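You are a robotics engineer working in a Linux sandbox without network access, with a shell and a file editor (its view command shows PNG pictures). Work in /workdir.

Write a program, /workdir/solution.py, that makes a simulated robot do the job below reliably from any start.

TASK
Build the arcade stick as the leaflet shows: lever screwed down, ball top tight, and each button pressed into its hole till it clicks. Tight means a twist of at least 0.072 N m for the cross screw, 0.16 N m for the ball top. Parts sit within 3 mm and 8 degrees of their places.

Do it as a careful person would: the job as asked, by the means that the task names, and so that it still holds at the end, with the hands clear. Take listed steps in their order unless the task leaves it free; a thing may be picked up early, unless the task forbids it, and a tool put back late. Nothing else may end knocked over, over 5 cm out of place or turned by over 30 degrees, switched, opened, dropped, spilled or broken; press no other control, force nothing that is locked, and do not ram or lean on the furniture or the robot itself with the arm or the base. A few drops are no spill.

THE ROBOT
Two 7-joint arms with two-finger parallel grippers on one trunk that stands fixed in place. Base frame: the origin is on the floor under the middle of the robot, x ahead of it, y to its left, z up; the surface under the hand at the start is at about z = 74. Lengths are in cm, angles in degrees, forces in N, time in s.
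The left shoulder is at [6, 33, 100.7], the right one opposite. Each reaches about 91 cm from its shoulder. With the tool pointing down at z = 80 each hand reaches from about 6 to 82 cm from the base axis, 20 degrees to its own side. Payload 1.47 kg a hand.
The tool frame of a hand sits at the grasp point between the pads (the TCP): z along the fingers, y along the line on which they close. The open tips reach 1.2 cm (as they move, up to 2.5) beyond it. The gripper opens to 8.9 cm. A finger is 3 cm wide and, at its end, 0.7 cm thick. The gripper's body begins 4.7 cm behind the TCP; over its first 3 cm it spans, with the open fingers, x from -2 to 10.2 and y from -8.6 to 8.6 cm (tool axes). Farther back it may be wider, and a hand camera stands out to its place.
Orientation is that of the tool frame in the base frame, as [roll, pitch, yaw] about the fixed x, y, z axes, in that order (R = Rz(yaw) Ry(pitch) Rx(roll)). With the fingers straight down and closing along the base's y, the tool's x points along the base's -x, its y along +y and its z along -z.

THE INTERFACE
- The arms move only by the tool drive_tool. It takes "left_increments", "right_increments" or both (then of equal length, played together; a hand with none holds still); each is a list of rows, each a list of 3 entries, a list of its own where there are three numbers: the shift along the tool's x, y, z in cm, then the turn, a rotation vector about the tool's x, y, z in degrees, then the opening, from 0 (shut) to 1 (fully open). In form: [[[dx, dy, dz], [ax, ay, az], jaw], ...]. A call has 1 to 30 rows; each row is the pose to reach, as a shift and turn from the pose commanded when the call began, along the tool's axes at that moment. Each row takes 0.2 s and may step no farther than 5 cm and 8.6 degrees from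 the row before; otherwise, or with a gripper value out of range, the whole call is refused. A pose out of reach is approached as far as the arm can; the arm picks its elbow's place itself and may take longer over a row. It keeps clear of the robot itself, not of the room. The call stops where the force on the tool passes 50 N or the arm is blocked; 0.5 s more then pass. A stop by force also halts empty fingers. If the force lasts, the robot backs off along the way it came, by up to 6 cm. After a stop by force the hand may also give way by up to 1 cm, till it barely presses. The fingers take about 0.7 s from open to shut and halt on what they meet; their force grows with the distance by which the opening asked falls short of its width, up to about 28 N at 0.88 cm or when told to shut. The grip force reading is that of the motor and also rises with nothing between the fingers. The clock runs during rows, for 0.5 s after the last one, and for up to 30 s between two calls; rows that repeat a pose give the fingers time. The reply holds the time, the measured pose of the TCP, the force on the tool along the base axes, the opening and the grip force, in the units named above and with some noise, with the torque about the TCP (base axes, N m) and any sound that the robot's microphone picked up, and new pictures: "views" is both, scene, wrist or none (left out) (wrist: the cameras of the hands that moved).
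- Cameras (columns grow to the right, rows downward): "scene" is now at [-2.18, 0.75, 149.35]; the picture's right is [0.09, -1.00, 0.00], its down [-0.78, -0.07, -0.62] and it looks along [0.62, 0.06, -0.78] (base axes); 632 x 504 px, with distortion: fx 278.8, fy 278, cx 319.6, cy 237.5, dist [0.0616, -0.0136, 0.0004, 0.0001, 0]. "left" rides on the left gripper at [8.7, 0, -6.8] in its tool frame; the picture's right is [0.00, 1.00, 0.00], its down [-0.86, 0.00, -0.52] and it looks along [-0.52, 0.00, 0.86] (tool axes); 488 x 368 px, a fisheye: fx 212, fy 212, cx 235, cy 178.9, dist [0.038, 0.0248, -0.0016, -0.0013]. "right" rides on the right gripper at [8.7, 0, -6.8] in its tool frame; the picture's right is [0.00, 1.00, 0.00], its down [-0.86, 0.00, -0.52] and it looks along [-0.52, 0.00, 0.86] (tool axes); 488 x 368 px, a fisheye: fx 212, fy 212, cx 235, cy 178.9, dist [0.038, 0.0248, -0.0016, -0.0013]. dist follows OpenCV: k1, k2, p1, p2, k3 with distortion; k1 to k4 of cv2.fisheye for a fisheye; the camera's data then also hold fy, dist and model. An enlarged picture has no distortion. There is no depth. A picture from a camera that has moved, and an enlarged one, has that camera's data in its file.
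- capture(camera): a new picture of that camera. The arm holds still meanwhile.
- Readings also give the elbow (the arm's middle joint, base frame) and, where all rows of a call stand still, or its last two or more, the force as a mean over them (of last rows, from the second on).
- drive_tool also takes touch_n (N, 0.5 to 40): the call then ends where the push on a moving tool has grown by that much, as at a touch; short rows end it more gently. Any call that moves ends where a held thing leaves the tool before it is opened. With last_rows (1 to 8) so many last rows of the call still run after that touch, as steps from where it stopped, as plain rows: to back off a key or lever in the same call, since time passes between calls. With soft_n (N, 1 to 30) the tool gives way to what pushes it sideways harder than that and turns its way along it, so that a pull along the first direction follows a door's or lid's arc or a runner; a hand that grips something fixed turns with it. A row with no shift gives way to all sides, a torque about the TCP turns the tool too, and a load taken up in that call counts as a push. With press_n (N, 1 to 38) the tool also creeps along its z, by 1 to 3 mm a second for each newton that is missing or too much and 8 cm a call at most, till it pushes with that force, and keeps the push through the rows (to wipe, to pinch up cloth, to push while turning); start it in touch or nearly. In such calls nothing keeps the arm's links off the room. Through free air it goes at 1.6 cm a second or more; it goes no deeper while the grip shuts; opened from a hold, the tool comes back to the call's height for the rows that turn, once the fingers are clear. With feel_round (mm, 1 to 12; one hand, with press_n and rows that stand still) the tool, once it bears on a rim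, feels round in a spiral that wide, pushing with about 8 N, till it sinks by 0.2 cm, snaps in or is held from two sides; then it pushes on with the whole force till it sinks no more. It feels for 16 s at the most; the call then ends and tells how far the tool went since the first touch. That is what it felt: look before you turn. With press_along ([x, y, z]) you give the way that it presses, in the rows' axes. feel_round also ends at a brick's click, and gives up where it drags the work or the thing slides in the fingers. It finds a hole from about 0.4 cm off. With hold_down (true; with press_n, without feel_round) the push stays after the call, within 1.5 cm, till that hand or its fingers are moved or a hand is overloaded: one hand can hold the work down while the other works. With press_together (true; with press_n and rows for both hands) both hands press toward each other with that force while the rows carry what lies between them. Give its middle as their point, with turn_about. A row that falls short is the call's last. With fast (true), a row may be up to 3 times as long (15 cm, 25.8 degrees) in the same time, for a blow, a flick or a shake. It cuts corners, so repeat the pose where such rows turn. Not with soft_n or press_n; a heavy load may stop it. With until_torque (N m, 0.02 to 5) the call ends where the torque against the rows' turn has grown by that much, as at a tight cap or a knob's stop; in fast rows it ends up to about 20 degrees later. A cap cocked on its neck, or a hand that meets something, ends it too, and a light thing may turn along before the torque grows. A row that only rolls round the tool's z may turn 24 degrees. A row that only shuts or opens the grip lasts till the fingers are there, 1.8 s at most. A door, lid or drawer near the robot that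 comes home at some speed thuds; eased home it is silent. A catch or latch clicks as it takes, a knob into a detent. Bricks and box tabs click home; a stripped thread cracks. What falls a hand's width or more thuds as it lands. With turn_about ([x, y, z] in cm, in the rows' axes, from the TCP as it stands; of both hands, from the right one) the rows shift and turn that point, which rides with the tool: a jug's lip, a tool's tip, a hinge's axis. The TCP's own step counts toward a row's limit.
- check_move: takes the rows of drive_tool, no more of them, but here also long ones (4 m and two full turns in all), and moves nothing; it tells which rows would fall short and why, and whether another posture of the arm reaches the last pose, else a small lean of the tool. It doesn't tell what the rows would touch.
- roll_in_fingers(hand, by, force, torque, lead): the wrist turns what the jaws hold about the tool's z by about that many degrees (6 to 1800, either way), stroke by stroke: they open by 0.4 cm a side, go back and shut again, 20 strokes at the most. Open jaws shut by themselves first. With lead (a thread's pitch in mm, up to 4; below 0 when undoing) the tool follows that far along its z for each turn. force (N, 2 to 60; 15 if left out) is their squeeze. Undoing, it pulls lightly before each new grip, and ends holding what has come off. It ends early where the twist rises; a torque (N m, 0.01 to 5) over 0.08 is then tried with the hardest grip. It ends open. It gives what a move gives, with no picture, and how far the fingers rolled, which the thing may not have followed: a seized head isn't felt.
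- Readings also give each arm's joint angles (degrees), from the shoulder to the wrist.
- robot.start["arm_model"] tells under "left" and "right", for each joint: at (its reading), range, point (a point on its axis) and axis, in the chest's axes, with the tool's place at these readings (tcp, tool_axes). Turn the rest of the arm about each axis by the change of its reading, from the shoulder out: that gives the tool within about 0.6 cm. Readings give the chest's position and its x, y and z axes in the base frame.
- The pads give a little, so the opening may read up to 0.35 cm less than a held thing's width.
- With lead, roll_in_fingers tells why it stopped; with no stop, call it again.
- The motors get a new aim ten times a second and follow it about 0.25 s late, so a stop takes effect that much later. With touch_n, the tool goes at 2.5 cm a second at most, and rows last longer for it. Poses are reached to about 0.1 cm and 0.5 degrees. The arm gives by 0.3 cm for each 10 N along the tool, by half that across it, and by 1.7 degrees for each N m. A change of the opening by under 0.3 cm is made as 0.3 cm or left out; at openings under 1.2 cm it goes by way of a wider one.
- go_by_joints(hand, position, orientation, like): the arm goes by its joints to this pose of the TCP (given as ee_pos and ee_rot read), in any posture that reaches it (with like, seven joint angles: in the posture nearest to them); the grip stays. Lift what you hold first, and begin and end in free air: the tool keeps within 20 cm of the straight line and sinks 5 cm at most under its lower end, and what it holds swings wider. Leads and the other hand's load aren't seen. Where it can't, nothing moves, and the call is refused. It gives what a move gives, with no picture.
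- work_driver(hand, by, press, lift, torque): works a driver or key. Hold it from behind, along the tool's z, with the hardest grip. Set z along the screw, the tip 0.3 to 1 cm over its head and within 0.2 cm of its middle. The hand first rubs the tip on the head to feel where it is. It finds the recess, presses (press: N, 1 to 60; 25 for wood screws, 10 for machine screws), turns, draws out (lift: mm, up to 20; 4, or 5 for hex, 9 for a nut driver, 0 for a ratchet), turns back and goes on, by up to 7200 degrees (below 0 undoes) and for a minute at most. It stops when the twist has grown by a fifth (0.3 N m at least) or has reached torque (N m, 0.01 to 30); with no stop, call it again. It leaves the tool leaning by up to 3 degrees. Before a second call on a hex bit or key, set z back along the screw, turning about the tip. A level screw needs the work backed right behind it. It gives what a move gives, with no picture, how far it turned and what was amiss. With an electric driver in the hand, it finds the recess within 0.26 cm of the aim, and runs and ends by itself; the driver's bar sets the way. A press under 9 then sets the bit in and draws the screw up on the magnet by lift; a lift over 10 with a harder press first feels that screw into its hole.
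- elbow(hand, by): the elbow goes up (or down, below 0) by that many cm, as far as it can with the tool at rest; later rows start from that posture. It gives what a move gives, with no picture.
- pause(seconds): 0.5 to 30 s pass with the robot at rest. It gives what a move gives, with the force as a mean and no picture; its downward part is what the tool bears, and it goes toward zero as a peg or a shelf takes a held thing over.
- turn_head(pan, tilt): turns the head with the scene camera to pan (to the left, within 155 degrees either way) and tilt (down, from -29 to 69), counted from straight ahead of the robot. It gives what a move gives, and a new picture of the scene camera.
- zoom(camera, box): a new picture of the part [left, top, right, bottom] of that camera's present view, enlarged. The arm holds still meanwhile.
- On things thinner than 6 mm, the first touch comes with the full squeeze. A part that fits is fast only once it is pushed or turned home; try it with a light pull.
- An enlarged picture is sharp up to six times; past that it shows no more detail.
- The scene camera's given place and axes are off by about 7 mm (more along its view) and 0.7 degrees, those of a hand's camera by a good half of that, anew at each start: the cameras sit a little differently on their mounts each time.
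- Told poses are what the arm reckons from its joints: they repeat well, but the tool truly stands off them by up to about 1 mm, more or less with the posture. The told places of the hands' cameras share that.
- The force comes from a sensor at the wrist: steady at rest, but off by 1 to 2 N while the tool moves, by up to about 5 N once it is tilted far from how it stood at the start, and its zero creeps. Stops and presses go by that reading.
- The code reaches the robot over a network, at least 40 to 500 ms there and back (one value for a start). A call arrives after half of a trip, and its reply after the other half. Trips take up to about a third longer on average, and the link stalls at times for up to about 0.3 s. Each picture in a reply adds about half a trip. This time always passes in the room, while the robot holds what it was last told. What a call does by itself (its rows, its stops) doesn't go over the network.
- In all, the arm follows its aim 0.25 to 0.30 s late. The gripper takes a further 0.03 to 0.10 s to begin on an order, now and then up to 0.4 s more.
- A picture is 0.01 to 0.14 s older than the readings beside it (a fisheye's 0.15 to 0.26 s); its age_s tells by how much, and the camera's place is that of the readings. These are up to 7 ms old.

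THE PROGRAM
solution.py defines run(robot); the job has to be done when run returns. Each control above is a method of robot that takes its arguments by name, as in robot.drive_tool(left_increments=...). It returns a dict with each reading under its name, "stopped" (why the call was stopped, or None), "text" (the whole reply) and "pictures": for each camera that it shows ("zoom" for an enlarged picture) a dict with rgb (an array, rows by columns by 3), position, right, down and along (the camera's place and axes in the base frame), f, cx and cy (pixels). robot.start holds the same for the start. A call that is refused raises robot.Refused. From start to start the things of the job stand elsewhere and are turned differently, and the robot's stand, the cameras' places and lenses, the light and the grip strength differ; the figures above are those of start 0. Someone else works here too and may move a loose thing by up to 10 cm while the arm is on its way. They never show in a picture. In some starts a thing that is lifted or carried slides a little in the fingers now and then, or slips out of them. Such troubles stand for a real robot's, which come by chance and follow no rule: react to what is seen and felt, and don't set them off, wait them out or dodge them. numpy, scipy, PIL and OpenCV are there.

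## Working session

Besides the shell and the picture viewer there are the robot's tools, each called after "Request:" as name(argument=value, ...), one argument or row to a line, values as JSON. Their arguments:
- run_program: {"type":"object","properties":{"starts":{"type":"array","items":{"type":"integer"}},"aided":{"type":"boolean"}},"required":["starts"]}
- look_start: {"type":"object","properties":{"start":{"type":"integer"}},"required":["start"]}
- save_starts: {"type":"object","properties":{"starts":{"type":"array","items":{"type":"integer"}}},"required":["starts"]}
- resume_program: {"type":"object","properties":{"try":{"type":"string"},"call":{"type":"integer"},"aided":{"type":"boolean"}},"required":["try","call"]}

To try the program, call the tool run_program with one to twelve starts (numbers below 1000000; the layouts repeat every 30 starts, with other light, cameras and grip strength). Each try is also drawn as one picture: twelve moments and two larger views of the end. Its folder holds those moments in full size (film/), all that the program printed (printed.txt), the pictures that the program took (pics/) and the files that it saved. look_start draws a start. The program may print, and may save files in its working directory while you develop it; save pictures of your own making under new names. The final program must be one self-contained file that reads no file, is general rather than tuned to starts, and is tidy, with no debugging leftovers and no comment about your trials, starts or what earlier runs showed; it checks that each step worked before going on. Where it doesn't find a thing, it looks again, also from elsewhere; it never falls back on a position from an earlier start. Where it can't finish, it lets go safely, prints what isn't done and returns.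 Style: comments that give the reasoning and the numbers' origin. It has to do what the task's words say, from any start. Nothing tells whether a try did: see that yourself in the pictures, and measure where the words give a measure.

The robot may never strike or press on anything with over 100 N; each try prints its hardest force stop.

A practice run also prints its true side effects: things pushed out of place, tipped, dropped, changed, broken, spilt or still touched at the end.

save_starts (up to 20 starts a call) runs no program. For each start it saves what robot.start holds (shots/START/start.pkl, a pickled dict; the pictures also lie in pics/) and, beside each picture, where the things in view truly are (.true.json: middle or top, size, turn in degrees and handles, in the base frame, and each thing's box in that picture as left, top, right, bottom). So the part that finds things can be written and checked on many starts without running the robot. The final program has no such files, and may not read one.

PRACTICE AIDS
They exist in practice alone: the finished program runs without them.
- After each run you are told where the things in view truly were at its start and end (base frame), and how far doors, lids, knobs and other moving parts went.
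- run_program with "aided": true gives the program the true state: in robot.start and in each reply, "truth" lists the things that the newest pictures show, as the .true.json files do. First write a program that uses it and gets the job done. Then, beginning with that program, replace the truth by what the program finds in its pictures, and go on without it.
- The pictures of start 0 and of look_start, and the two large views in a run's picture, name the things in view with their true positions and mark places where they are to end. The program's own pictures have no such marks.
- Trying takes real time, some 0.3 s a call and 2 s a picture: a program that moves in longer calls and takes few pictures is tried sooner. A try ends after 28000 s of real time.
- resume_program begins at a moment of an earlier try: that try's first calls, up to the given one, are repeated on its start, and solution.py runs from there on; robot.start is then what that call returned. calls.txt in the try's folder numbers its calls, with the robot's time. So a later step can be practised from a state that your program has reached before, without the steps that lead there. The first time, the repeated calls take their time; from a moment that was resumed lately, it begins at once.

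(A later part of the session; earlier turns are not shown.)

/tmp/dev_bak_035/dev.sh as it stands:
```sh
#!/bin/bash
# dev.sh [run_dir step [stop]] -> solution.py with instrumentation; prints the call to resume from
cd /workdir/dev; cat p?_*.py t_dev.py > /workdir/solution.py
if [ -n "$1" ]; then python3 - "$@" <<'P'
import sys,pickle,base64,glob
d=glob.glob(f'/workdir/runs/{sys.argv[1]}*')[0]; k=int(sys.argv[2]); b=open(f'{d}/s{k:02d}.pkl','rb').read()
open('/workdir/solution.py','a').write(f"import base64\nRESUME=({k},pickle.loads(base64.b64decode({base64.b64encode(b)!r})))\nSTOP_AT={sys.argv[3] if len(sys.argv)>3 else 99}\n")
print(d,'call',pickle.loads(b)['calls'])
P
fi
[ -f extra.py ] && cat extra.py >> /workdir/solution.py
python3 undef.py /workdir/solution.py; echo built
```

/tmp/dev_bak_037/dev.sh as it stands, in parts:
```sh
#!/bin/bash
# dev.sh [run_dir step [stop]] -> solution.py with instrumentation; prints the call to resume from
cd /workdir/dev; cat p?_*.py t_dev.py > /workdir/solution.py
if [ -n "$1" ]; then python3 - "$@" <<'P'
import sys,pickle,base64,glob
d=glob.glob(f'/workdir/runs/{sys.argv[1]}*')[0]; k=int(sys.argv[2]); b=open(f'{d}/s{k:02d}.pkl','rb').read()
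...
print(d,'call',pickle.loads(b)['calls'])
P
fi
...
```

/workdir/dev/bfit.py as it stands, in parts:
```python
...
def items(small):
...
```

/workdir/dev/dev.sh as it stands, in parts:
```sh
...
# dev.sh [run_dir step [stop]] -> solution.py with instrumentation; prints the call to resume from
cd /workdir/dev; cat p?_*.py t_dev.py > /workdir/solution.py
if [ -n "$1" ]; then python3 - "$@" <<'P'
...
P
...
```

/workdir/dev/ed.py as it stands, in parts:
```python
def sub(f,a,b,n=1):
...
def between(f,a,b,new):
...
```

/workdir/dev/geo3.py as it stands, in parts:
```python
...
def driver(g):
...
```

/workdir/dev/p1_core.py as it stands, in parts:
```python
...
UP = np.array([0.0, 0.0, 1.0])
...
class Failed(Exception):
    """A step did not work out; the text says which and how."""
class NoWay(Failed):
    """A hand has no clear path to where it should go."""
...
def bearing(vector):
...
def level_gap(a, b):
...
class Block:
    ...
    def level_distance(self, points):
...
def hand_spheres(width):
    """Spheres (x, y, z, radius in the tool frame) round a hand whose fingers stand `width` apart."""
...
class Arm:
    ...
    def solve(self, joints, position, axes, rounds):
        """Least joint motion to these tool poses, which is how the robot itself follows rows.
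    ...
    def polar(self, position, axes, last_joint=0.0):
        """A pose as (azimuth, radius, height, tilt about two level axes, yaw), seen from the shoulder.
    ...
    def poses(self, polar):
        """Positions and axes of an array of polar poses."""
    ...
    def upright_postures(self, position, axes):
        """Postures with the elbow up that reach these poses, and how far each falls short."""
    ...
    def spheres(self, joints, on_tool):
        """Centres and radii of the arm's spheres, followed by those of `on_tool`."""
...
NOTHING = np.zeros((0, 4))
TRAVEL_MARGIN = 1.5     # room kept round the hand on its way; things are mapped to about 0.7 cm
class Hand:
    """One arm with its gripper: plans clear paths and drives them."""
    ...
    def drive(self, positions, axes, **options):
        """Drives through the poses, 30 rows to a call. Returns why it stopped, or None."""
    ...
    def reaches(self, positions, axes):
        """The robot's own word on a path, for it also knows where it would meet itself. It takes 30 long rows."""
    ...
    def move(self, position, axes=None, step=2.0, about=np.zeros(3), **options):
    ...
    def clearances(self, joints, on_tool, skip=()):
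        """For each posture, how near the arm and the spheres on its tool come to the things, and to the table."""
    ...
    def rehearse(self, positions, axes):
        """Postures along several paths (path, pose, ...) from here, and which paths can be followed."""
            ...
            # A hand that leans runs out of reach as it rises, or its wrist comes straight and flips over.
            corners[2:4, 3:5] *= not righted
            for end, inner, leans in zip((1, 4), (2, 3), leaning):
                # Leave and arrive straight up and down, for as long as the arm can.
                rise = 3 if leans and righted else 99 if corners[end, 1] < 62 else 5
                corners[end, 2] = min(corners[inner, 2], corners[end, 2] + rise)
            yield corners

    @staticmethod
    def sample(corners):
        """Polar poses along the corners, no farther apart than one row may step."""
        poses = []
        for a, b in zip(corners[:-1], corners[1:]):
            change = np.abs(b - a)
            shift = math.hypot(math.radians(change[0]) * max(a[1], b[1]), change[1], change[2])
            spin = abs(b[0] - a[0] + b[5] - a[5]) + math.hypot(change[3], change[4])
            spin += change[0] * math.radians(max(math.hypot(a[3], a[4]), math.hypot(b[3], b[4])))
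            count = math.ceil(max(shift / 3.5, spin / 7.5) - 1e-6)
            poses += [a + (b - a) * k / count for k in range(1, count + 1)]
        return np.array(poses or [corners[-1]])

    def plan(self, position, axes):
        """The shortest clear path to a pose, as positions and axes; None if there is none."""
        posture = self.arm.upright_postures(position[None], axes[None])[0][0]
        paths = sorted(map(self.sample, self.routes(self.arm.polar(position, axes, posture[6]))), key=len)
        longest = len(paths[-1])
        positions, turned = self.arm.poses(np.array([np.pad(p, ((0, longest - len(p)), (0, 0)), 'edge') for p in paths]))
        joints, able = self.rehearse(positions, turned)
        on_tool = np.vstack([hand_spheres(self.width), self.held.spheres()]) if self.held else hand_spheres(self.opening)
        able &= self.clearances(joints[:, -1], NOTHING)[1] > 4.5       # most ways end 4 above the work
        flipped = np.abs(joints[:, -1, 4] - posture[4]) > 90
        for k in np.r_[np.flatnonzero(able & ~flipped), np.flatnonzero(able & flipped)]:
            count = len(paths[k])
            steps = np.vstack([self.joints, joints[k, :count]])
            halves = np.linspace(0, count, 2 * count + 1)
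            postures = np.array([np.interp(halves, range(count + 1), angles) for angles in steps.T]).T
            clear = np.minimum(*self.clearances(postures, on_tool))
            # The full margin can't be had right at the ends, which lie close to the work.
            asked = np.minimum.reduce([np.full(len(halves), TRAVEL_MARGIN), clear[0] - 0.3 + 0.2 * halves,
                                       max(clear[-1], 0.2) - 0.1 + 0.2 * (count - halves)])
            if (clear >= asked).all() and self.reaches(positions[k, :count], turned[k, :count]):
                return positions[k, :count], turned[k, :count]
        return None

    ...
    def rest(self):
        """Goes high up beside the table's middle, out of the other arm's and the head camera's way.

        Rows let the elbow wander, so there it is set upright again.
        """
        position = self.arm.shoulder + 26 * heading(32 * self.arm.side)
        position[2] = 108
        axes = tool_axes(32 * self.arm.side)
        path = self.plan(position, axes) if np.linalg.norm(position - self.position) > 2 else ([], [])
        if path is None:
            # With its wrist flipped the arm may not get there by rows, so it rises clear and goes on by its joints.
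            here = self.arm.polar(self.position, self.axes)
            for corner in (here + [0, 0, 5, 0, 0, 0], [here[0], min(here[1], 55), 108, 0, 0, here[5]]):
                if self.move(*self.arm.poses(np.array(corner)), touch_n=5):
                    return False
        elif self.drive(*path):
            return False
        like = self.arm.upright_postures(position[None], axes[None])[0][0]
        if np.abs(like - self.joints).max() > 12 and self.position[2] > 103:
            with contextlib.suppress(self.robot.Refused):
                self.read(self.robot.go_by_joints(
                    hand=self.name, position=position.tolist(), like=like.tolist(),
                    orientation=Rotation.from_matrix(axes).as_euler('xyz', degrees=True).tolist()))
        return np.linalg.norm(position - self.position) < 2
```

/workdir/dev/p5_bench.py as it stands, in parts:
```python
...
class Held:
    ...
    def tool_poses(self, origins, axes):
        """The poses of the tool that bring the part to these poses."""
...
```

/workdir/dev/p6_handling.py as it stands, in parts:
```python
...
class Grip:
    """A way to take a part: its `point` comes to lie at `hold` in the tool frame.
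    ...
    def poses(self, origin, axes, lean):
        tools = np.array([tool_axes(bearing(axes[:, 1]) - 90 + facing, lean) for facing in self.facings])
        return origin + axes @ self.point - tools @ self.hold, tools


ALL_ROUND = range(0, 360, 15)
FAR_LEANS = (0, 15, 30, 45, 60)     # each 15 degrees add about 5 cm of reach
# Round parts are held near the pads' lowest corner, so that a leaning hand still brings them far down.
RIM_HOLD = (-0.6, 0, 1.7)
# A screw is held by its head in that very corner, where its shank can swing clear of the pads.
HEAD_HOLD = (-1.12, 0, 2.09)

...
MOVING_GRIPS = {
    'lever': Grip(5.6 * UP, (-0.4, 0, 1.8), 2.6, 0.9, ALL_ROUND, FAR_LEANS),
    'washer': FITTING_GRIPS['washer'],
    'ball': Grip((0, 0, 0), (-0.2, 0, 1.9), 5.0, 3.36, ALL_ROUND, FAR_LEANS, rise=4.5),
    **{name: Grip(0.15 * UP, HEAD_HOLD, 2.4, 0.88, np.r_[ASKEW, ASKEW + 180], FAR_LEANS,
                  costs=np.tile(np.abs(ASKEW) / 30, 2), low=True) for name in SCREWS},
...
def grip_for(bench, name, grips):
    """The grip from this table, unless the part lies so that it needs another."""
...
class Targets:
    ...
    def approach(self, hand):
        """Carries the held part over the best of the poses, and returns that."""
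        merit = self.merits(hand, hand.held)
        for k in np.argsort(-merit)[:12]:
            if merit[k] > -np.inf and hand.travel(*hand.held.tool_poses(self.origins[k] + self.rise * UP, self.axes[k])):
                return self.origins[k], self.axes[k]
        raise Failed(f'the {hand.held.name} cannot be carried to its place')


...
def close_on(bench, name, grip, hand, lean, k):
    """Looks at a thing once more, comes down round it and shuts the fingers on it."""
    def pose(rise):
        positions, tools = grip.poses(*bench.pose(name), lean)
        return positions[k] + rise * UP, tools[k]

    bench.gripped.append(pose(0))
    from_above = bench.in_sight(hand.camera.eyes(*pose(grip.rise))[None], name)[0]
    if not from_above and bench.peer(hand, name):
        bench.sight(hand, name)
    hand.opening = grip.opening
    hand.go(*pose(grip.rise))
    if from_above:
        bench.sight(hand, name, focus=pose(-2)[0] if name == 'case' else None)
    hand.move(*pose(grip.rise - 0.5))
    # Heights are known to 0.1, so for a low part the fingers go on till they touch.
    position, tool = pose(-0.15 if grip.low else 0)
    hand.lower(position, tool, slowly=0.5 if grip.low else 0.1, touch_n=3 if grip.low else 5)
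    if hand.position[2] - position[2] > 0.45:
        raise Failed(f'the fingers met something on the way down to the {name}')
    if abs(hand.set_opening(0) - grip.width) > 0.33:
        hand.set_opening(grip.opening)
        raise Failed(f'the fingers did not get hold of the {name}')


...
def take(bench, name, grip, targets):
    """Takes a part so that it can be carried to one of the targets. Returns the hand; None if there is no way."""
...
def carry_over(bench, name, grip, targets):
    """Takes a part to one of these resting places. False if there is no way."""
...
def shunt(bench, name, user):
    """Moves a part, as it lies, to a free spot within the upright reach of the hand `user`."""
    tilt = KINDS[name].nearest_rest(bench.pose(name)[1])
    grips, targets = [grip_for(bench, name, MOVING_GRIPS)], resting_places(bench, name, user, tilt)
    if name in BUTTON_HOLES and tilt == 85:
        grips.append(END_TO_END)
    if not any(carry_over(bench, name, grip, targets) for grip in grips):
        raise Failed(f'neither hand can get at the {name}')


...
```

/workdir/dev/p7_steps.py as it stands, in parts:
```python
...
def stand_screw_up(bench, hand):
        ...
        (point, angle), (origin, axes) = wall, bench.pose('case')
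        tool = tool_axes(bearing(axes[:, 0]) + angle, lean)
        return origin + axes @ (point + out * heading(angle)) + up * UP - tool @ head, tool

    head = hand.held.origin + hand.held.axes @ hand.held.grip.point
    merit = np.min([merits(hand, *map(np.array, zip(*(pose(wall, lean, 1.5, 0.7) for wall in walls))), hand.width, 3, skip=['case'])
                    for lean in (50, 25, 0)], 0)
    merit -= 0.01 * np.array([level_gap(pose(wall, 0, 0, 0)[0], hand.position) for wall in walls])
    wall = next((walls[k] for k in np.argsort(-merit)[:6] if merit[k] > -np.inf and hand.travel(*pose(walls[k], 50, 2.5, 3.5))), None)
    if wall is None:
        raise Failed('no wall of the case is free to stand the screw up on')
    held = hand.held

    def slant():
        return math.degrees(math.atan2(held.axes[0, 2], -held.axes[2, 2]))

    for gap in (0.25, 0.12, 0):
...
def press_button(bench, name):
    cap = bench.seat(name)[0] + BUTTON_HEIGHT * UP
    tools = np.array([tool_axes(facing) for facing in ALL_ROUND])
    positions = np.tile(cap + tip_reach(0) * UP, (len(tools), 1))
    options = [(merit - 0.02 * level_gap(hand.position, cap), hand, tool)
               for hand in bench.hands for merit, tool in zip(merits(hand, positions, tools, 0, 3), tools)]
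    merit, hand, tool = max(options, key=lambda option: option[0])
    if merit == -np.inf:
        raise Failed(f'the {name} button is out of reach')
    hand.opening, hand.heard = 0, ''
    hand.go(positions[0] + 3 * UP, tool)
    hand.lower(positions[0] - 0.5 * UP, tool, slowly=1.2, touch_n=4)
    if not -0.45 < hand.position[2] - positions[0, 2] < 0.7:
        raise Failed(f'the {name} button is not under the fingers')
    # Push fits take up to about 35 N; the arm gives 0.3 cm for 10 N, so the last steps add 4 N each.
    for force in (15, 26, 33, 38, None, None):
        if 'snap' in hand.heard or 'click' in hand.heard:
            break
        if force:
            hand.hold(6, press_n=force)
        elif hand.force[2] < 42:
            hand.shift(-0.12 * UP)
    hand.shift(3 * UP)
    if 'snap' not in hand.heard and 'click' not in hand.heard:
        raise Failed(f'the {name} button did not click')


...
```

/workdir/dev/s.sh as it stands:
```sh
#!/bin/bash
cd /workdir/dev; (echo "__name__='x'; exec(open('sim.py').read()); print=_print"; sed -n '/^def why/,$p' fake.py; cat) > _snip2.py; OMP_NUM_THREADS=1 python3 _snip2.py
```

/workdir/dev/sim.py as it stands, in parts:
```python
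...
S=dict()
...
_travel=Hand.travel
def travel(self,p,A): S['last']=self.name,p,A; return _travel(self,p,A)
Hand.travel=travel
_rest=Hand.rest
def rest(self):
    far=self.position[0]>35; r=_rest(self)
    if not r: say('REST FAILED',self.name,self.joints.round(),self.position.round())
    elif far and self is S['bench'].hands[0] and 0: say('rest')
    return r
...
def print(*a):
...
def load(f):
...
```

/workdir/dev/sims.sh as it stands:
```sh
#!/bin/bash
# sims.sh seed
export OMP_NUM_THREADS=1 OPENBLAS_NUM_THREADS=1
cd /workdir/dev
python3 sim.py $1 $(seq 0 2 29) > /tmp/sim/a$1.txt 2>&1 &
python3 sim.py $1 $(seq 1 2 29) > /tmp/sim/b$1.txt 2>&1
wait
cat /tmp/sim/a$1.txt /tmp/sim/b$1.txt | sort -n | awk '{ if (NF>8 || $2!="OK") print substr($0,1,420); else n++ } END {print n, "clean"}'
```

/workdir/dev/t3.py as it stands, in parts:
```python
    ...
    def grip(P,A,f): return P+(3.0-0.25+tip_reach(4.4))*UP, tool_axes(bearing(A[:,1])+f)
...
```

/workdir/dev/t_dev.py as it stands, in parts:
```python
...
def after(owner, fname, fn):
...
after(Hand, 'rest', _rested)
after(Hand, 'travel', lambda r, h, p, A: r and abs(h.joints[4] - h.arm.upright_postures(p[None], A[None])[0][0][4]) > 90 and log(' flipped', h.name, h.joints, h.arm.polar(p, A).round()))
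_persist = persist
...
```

View /workdir/runs/039_start173/pics/000_scene.png

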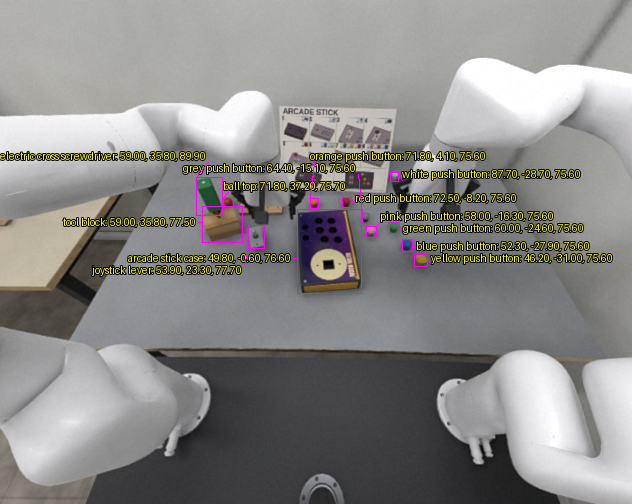

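```bash
cd /workdir/dev && python3 - <<'E'
from ed import *
between('p1_core.py','    def plan(self, position, axes):','    def rest(self):','''    def plan(self, position, axes, sink=0.0):
        """A clear path to a pose, as positions and axes, that leaves the arm room to `sink` there; None if there is none."""
        posture = self.arm.upright_postures(position[None], axes[None])[0][0]
        routes = list(self.routes(self.arm.polar(position, axes, posture[6])))
        return self.shortest(routes, posture, sink) or self.shortest(self.detours(routes), posture, sink)

    def shortest(self, routes, posture, sink):
        """The shortest of these routes that is clear, if possible one that ends with the wrist as in `posture`."""
        paths = sorted(map(self.sample, routes), key=len)
        longest = len(paths[-1])
        positions, turned = self.arm.poses(np.array([np.pad(p, ((0, longest - len(p)), (0, 0)), 'edge') for p in paths]))
        joints, able = self.rehearse(positions, turned)
        sunk = self.arm.solve(joints[:, -1], positions[:, -1] - sink * UP, turned[:, -1], 5)[0]
        able &= np.minimum(*self.clearances(sunk, NOTHING)) > 0.2
        on_tool = np.vstack([hand_spheres(self.width), self.held.spheres()]) if self.held else hand_spheres(self.opening)
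        flipped = np.abs(joints[:, -1, 4] - posture[4]) > 90
        for k in np.r_[np.flatnonzero(able & ~flipped), np.flatnonzero(able & flipped)]:
            count = len(paths[k])
            steps = np.vstack([self.joints, joints[k, :count]])
            halves = np.linspace(0, count, 2 * count + 1)
            postures = np.array([np.interp(halves, range(count + 1), angles) for angles in steps.T]).T
            clear = np.minimum(*self.clearances(postures, on_tool))
            # The full margin can't be had right at the ends, which lie close to the work.
            asked = np.minimum.reduce([np.full(len(halves), TRAVEL_MARGIN), clear[0] - 0.3 + 0.2 * halves,
                                       max(clear[-1], 0.2) - 0.1 + 0.2 * (count - halves)])
            if (clear >= asked).all() and self.reaches(positions[k, :count], turned[k, :count]):
                return positions[k, :count], turned[k, :count]
        return None

    def travel(self, position, axes, sink=0.0):
        """Goes to a pose by a clear path, if need be by way of the rest pose. False if there is no way."""
        if not self.partner.rest():
            raise Failed(f'the {self.partner.name} hand cannot get out of the way')
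        path = self.plan(position, axes, sink)
        if path is None and self.rest():
            path = self.plan(position, axes, sink)
        if path is None:
            return False
        stopped = self.drive(*path)
        if stopped:
            raise Failed(f'the {self.name} hand did not get through: {stopped}')
        return True

    def go(self, position, axes, sink=0.0):
        if not self.travel(position, axes, sink):
            raise NoWay(f'the {self.name} hand finds no clear way')

''')
sub('p1_core.py','''    @staticmethod
    def sample(corners):''','''    @staticmethod
    def detours(routes):
        """The routes over again, with the two corners next to one end pushed aside by chance, to get round the driver."""
        chance = np.random.default_rng(0)
        for k in chance.integers(len(routes), size=160):
            corners, first = routes[k].copy(), chance.choice([1, 3])
            corners[first:first + 2] += chance.normal(size=6) * [10, 5, 3, 10, 10, 25] + chance.normal(size=(2, 6)) * 2
            yield corners

    @staticmethod
    def sample(corners):''')
sub('p1_core.py','''                if self.move(*self.arm.poses(np.array(corner)), touch_n=5):
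                    return False
''','''                self.move(*self.arm.poses(np.array(corner)), touch_n=5)
''')
sub('p6_handling.py',"hand.travel(*hand.held.tool_poses(self.origins[k] + self.rise * UP, self.axes[k])):","hand.travel(*hand.held.tool_poses(self.origins[k] + self.rise * UP, self.axes[k]), self.rise):")
sub('p6_handling.py',"    hand.go(*pose(grip.rise))\n","    hand.go(*pose(grip.rise), grip.rise)\n")
sub('p7_steps.py',"hand.go(positions[0] + 3 * UP, tool)","hand.go(positions[0] + 3 * UP, tool, 3.5)")
sub('p7_steps.py',"hand.travel(*pose(walls[k], 50, 2.5, 3.5))), None)","hand.travel(*pose(walls[k], 50, 2.5, 3.5), 3)), None)")
sub('p6_handling.py','''        return origin + axes @ self.point - tools @ self.hold, tools

''','''        return origin + axes @ self.point - tools @ self.hold, tools

    def snug(self):
        """This grip for a tight corner: the fingers pass the part by only 0.35, and the angles come in finer steps."""
        facings = np.add.outer(self.facings, (-5, 0, 5)).ravel()
        return Grip(self.point, self.hold, self.width + 0.7, self.width, facings, range(min(self.leans), max(self.leans) + 1, 5),
                    self.rise, np.repeat(self.costs + np.zeros(len(self.facings)), 3), self.low)

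''')
sub('p6_handling.py',"    if not any(carry_over(bench, name, grip, targets) for grip in grips):","    if not any(carry_over(bench, name, grip, targets) for grip in grips + [grip.snug() for grip in grips]):")
sub('sim.py',"def travel(self,p,A): S['last']=self.name,p,A; return _travel(self,p,A)","def travel(self,p,A,sink=0): S['last']=self.name,p,A; return _travel(self,p,A,sink)")
sub('t_dev.py',"after(Hand, 'travel', lambda r, h, p, A: r","after(Hand, 'travel', lambda r, h, p, A, s=0: r")
E
rm /tmp/sim/*; ./sims.sh 0
```

```text
28_0 OK 601 18s slips 0 shoves 0 [186] noway second screw left 15 [  -7.   65.   77.  -10.   11. -137.] | [186] noway second screw left 15 [  -7.   65.   77.  -10.   11. -137.] | [186] noway second screw left 15 [  -7.   65.   77.  -10.   11. -137.] | [186] noway second screw left 15 [  -7.   65.   77.  -10.   11. -137.]
29 clean
```

```bash
cd /workdir/dev && grep -c "def detours" p1_core.py && timeout 570 ./sims.sh 1
```

```text
1
7_1 FAIL 994 26s slips 2 shoves 0 [581] Setback: neither hand can get at the washer. | [683] Setback: neither hand can get at the washer. | [786] Setback: neither hand can get at the washer. | [888] Setback: neither hand can get at the washer. | [990] Setback: neither hand can get at the washer. | [990] Not done: put the washer on; screw the ball top on; set the white button in; press the white b
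16_1 FAIL 772 24s slips 1 shoves 1 [411] Setback: neither hand can get at the first screw. | [530] Setback: neither hand can get at the first screw. | [649] Setback: neither hand can get at the first screw. | [768] Setback: neither hand can get at the first screw. | [768] Not done: set the first screw in; set the second screw in; drive the first screw; drive the se
18_1 OK 1091 31s slips 1 shoves 3 [845] noway white left 0 [-51.  72.  78.   0.  -0.  37.]
28_1 OK 1270 44s slips 3 shoves 3 [566] noway second screw left 15 [  -7.   65.   77.  -10.   11. -137.] | [566] noway second screw left 15 [  -7.   65.   77.  -10.   11. -137.] | [566] noway second screw left 15 [  -7.   65.   77.  -10.   11. -137.] | [566] noway second screw left 15 [  -7.   65.   77.  -10.   11. -137.]
26 clean
```

```bash
cd /workdir/dev && grep -E 'DROP|SHOVE' /tmp/sim/7_1.log /tmp/sim/16_1.log; ./s.sh <<'E'
for f,n in (('7_1_1_setback','washer'),('16_1_1_setback','first screw')):
    b,d=load(f'/tmp/sim/{f}.pkl'); o,A=b.pose(n); print(n,o,bearing(A[:,2]),[round(level_gap(o,h.arm.shoulder)) for h in b.hands], sorted((round(min(bl.level_distance(o) for bl in bs),1),k) for k,bs in b.room.items() if k!=n)[:3])
    g=grip_for(b,n,MOVING_GRIPS); print(g.leans,g.low)
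E
timeout 500 ./sims.sh 2
```

```text
/tmp/sim/7_1.log:[196] DROP first screw [53.5  8.1 74. ] 80
/tmp/sim/7_1.log:[479] DROP washer [58.7  5.8 74. ] 0
/tmp/sim/16_1.log:[134] SHOVE first screw [65.8 31.9 74.4]
/tmp/sim/16_1.log:[292] DROP first screw [60.7 14.6 74. ] 80
washer [58.656  5.784 74.2  ] 0.0 [59, 65] [(np.float64(2.2), 'case'), (np.float64(6.5), 'lever'), (np.float64(8.3), 'first screw')]
(0,) True
first screw [60.381 14.457 74.45 ] -159.06872437204282 [57, 72] [(np.float64(1.6), 'second screw'), (np.float64(2.0), 'case'), (np.float64(6.3), 'lever')]
(0, 15, 30, 45, 60) True
2_2 FAIL 1297 43s slips 3 shoves 2 [1023] Setback: neither hand can get at the blue. | [1113] Setback: neither hand can get at the blue. | [1203] Setback: neither hand can get at the blue. | [1293] Setback: neither hand can get at the blue. | [1293] Not done: set the blue button in; press the blue button home; set the orange button in; press
12_2 FAIL 785 25s slips 1 shoves 0 [343] Setback: neither hand can get at the second screw. | [452] Setback: neither hand can get at the second screw. | [563] Setback: neither hand can get at the second screw. | [672] Setback: neither hand can get at the second screw. | [782] Setback: neither hand can get at the second screw. | [782] Not done: set the second screw in; drive the first screw; drive the second screw; pu
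22_2 FAIL 1070 26s slips 3 shoves 0 [654] Setback: neither hand can get at the washer. | [757] Setback: neither hand can get at the washer. | [860] Setback: neither hand can get at the washer. | [963] Setback: neither hand can get at the washer. | [1066] Setback: neither hand can get at the washer. | [1066] Not done: put the washer on; screw the ball top on; set the white button in; press the white 
28_2 OK 1302 41s slips 3 shoves 3 [311] noway second screw left 15 [  -7.   65.   77.  -10.   11. -137.] | [311] noway second screw left 15 [  -7.   65.   77.  -10.   11. -137.] | [311] noway second screw left 15 [  -7.   65.   77.  -10.   11. -137.] | [311] noway second screw left 15 [  -7.   65.   77.  -10.   11. -137.]
26 clean
```

```bash
cd /workdir/dev && ./dev.sh
```

```text
built
```

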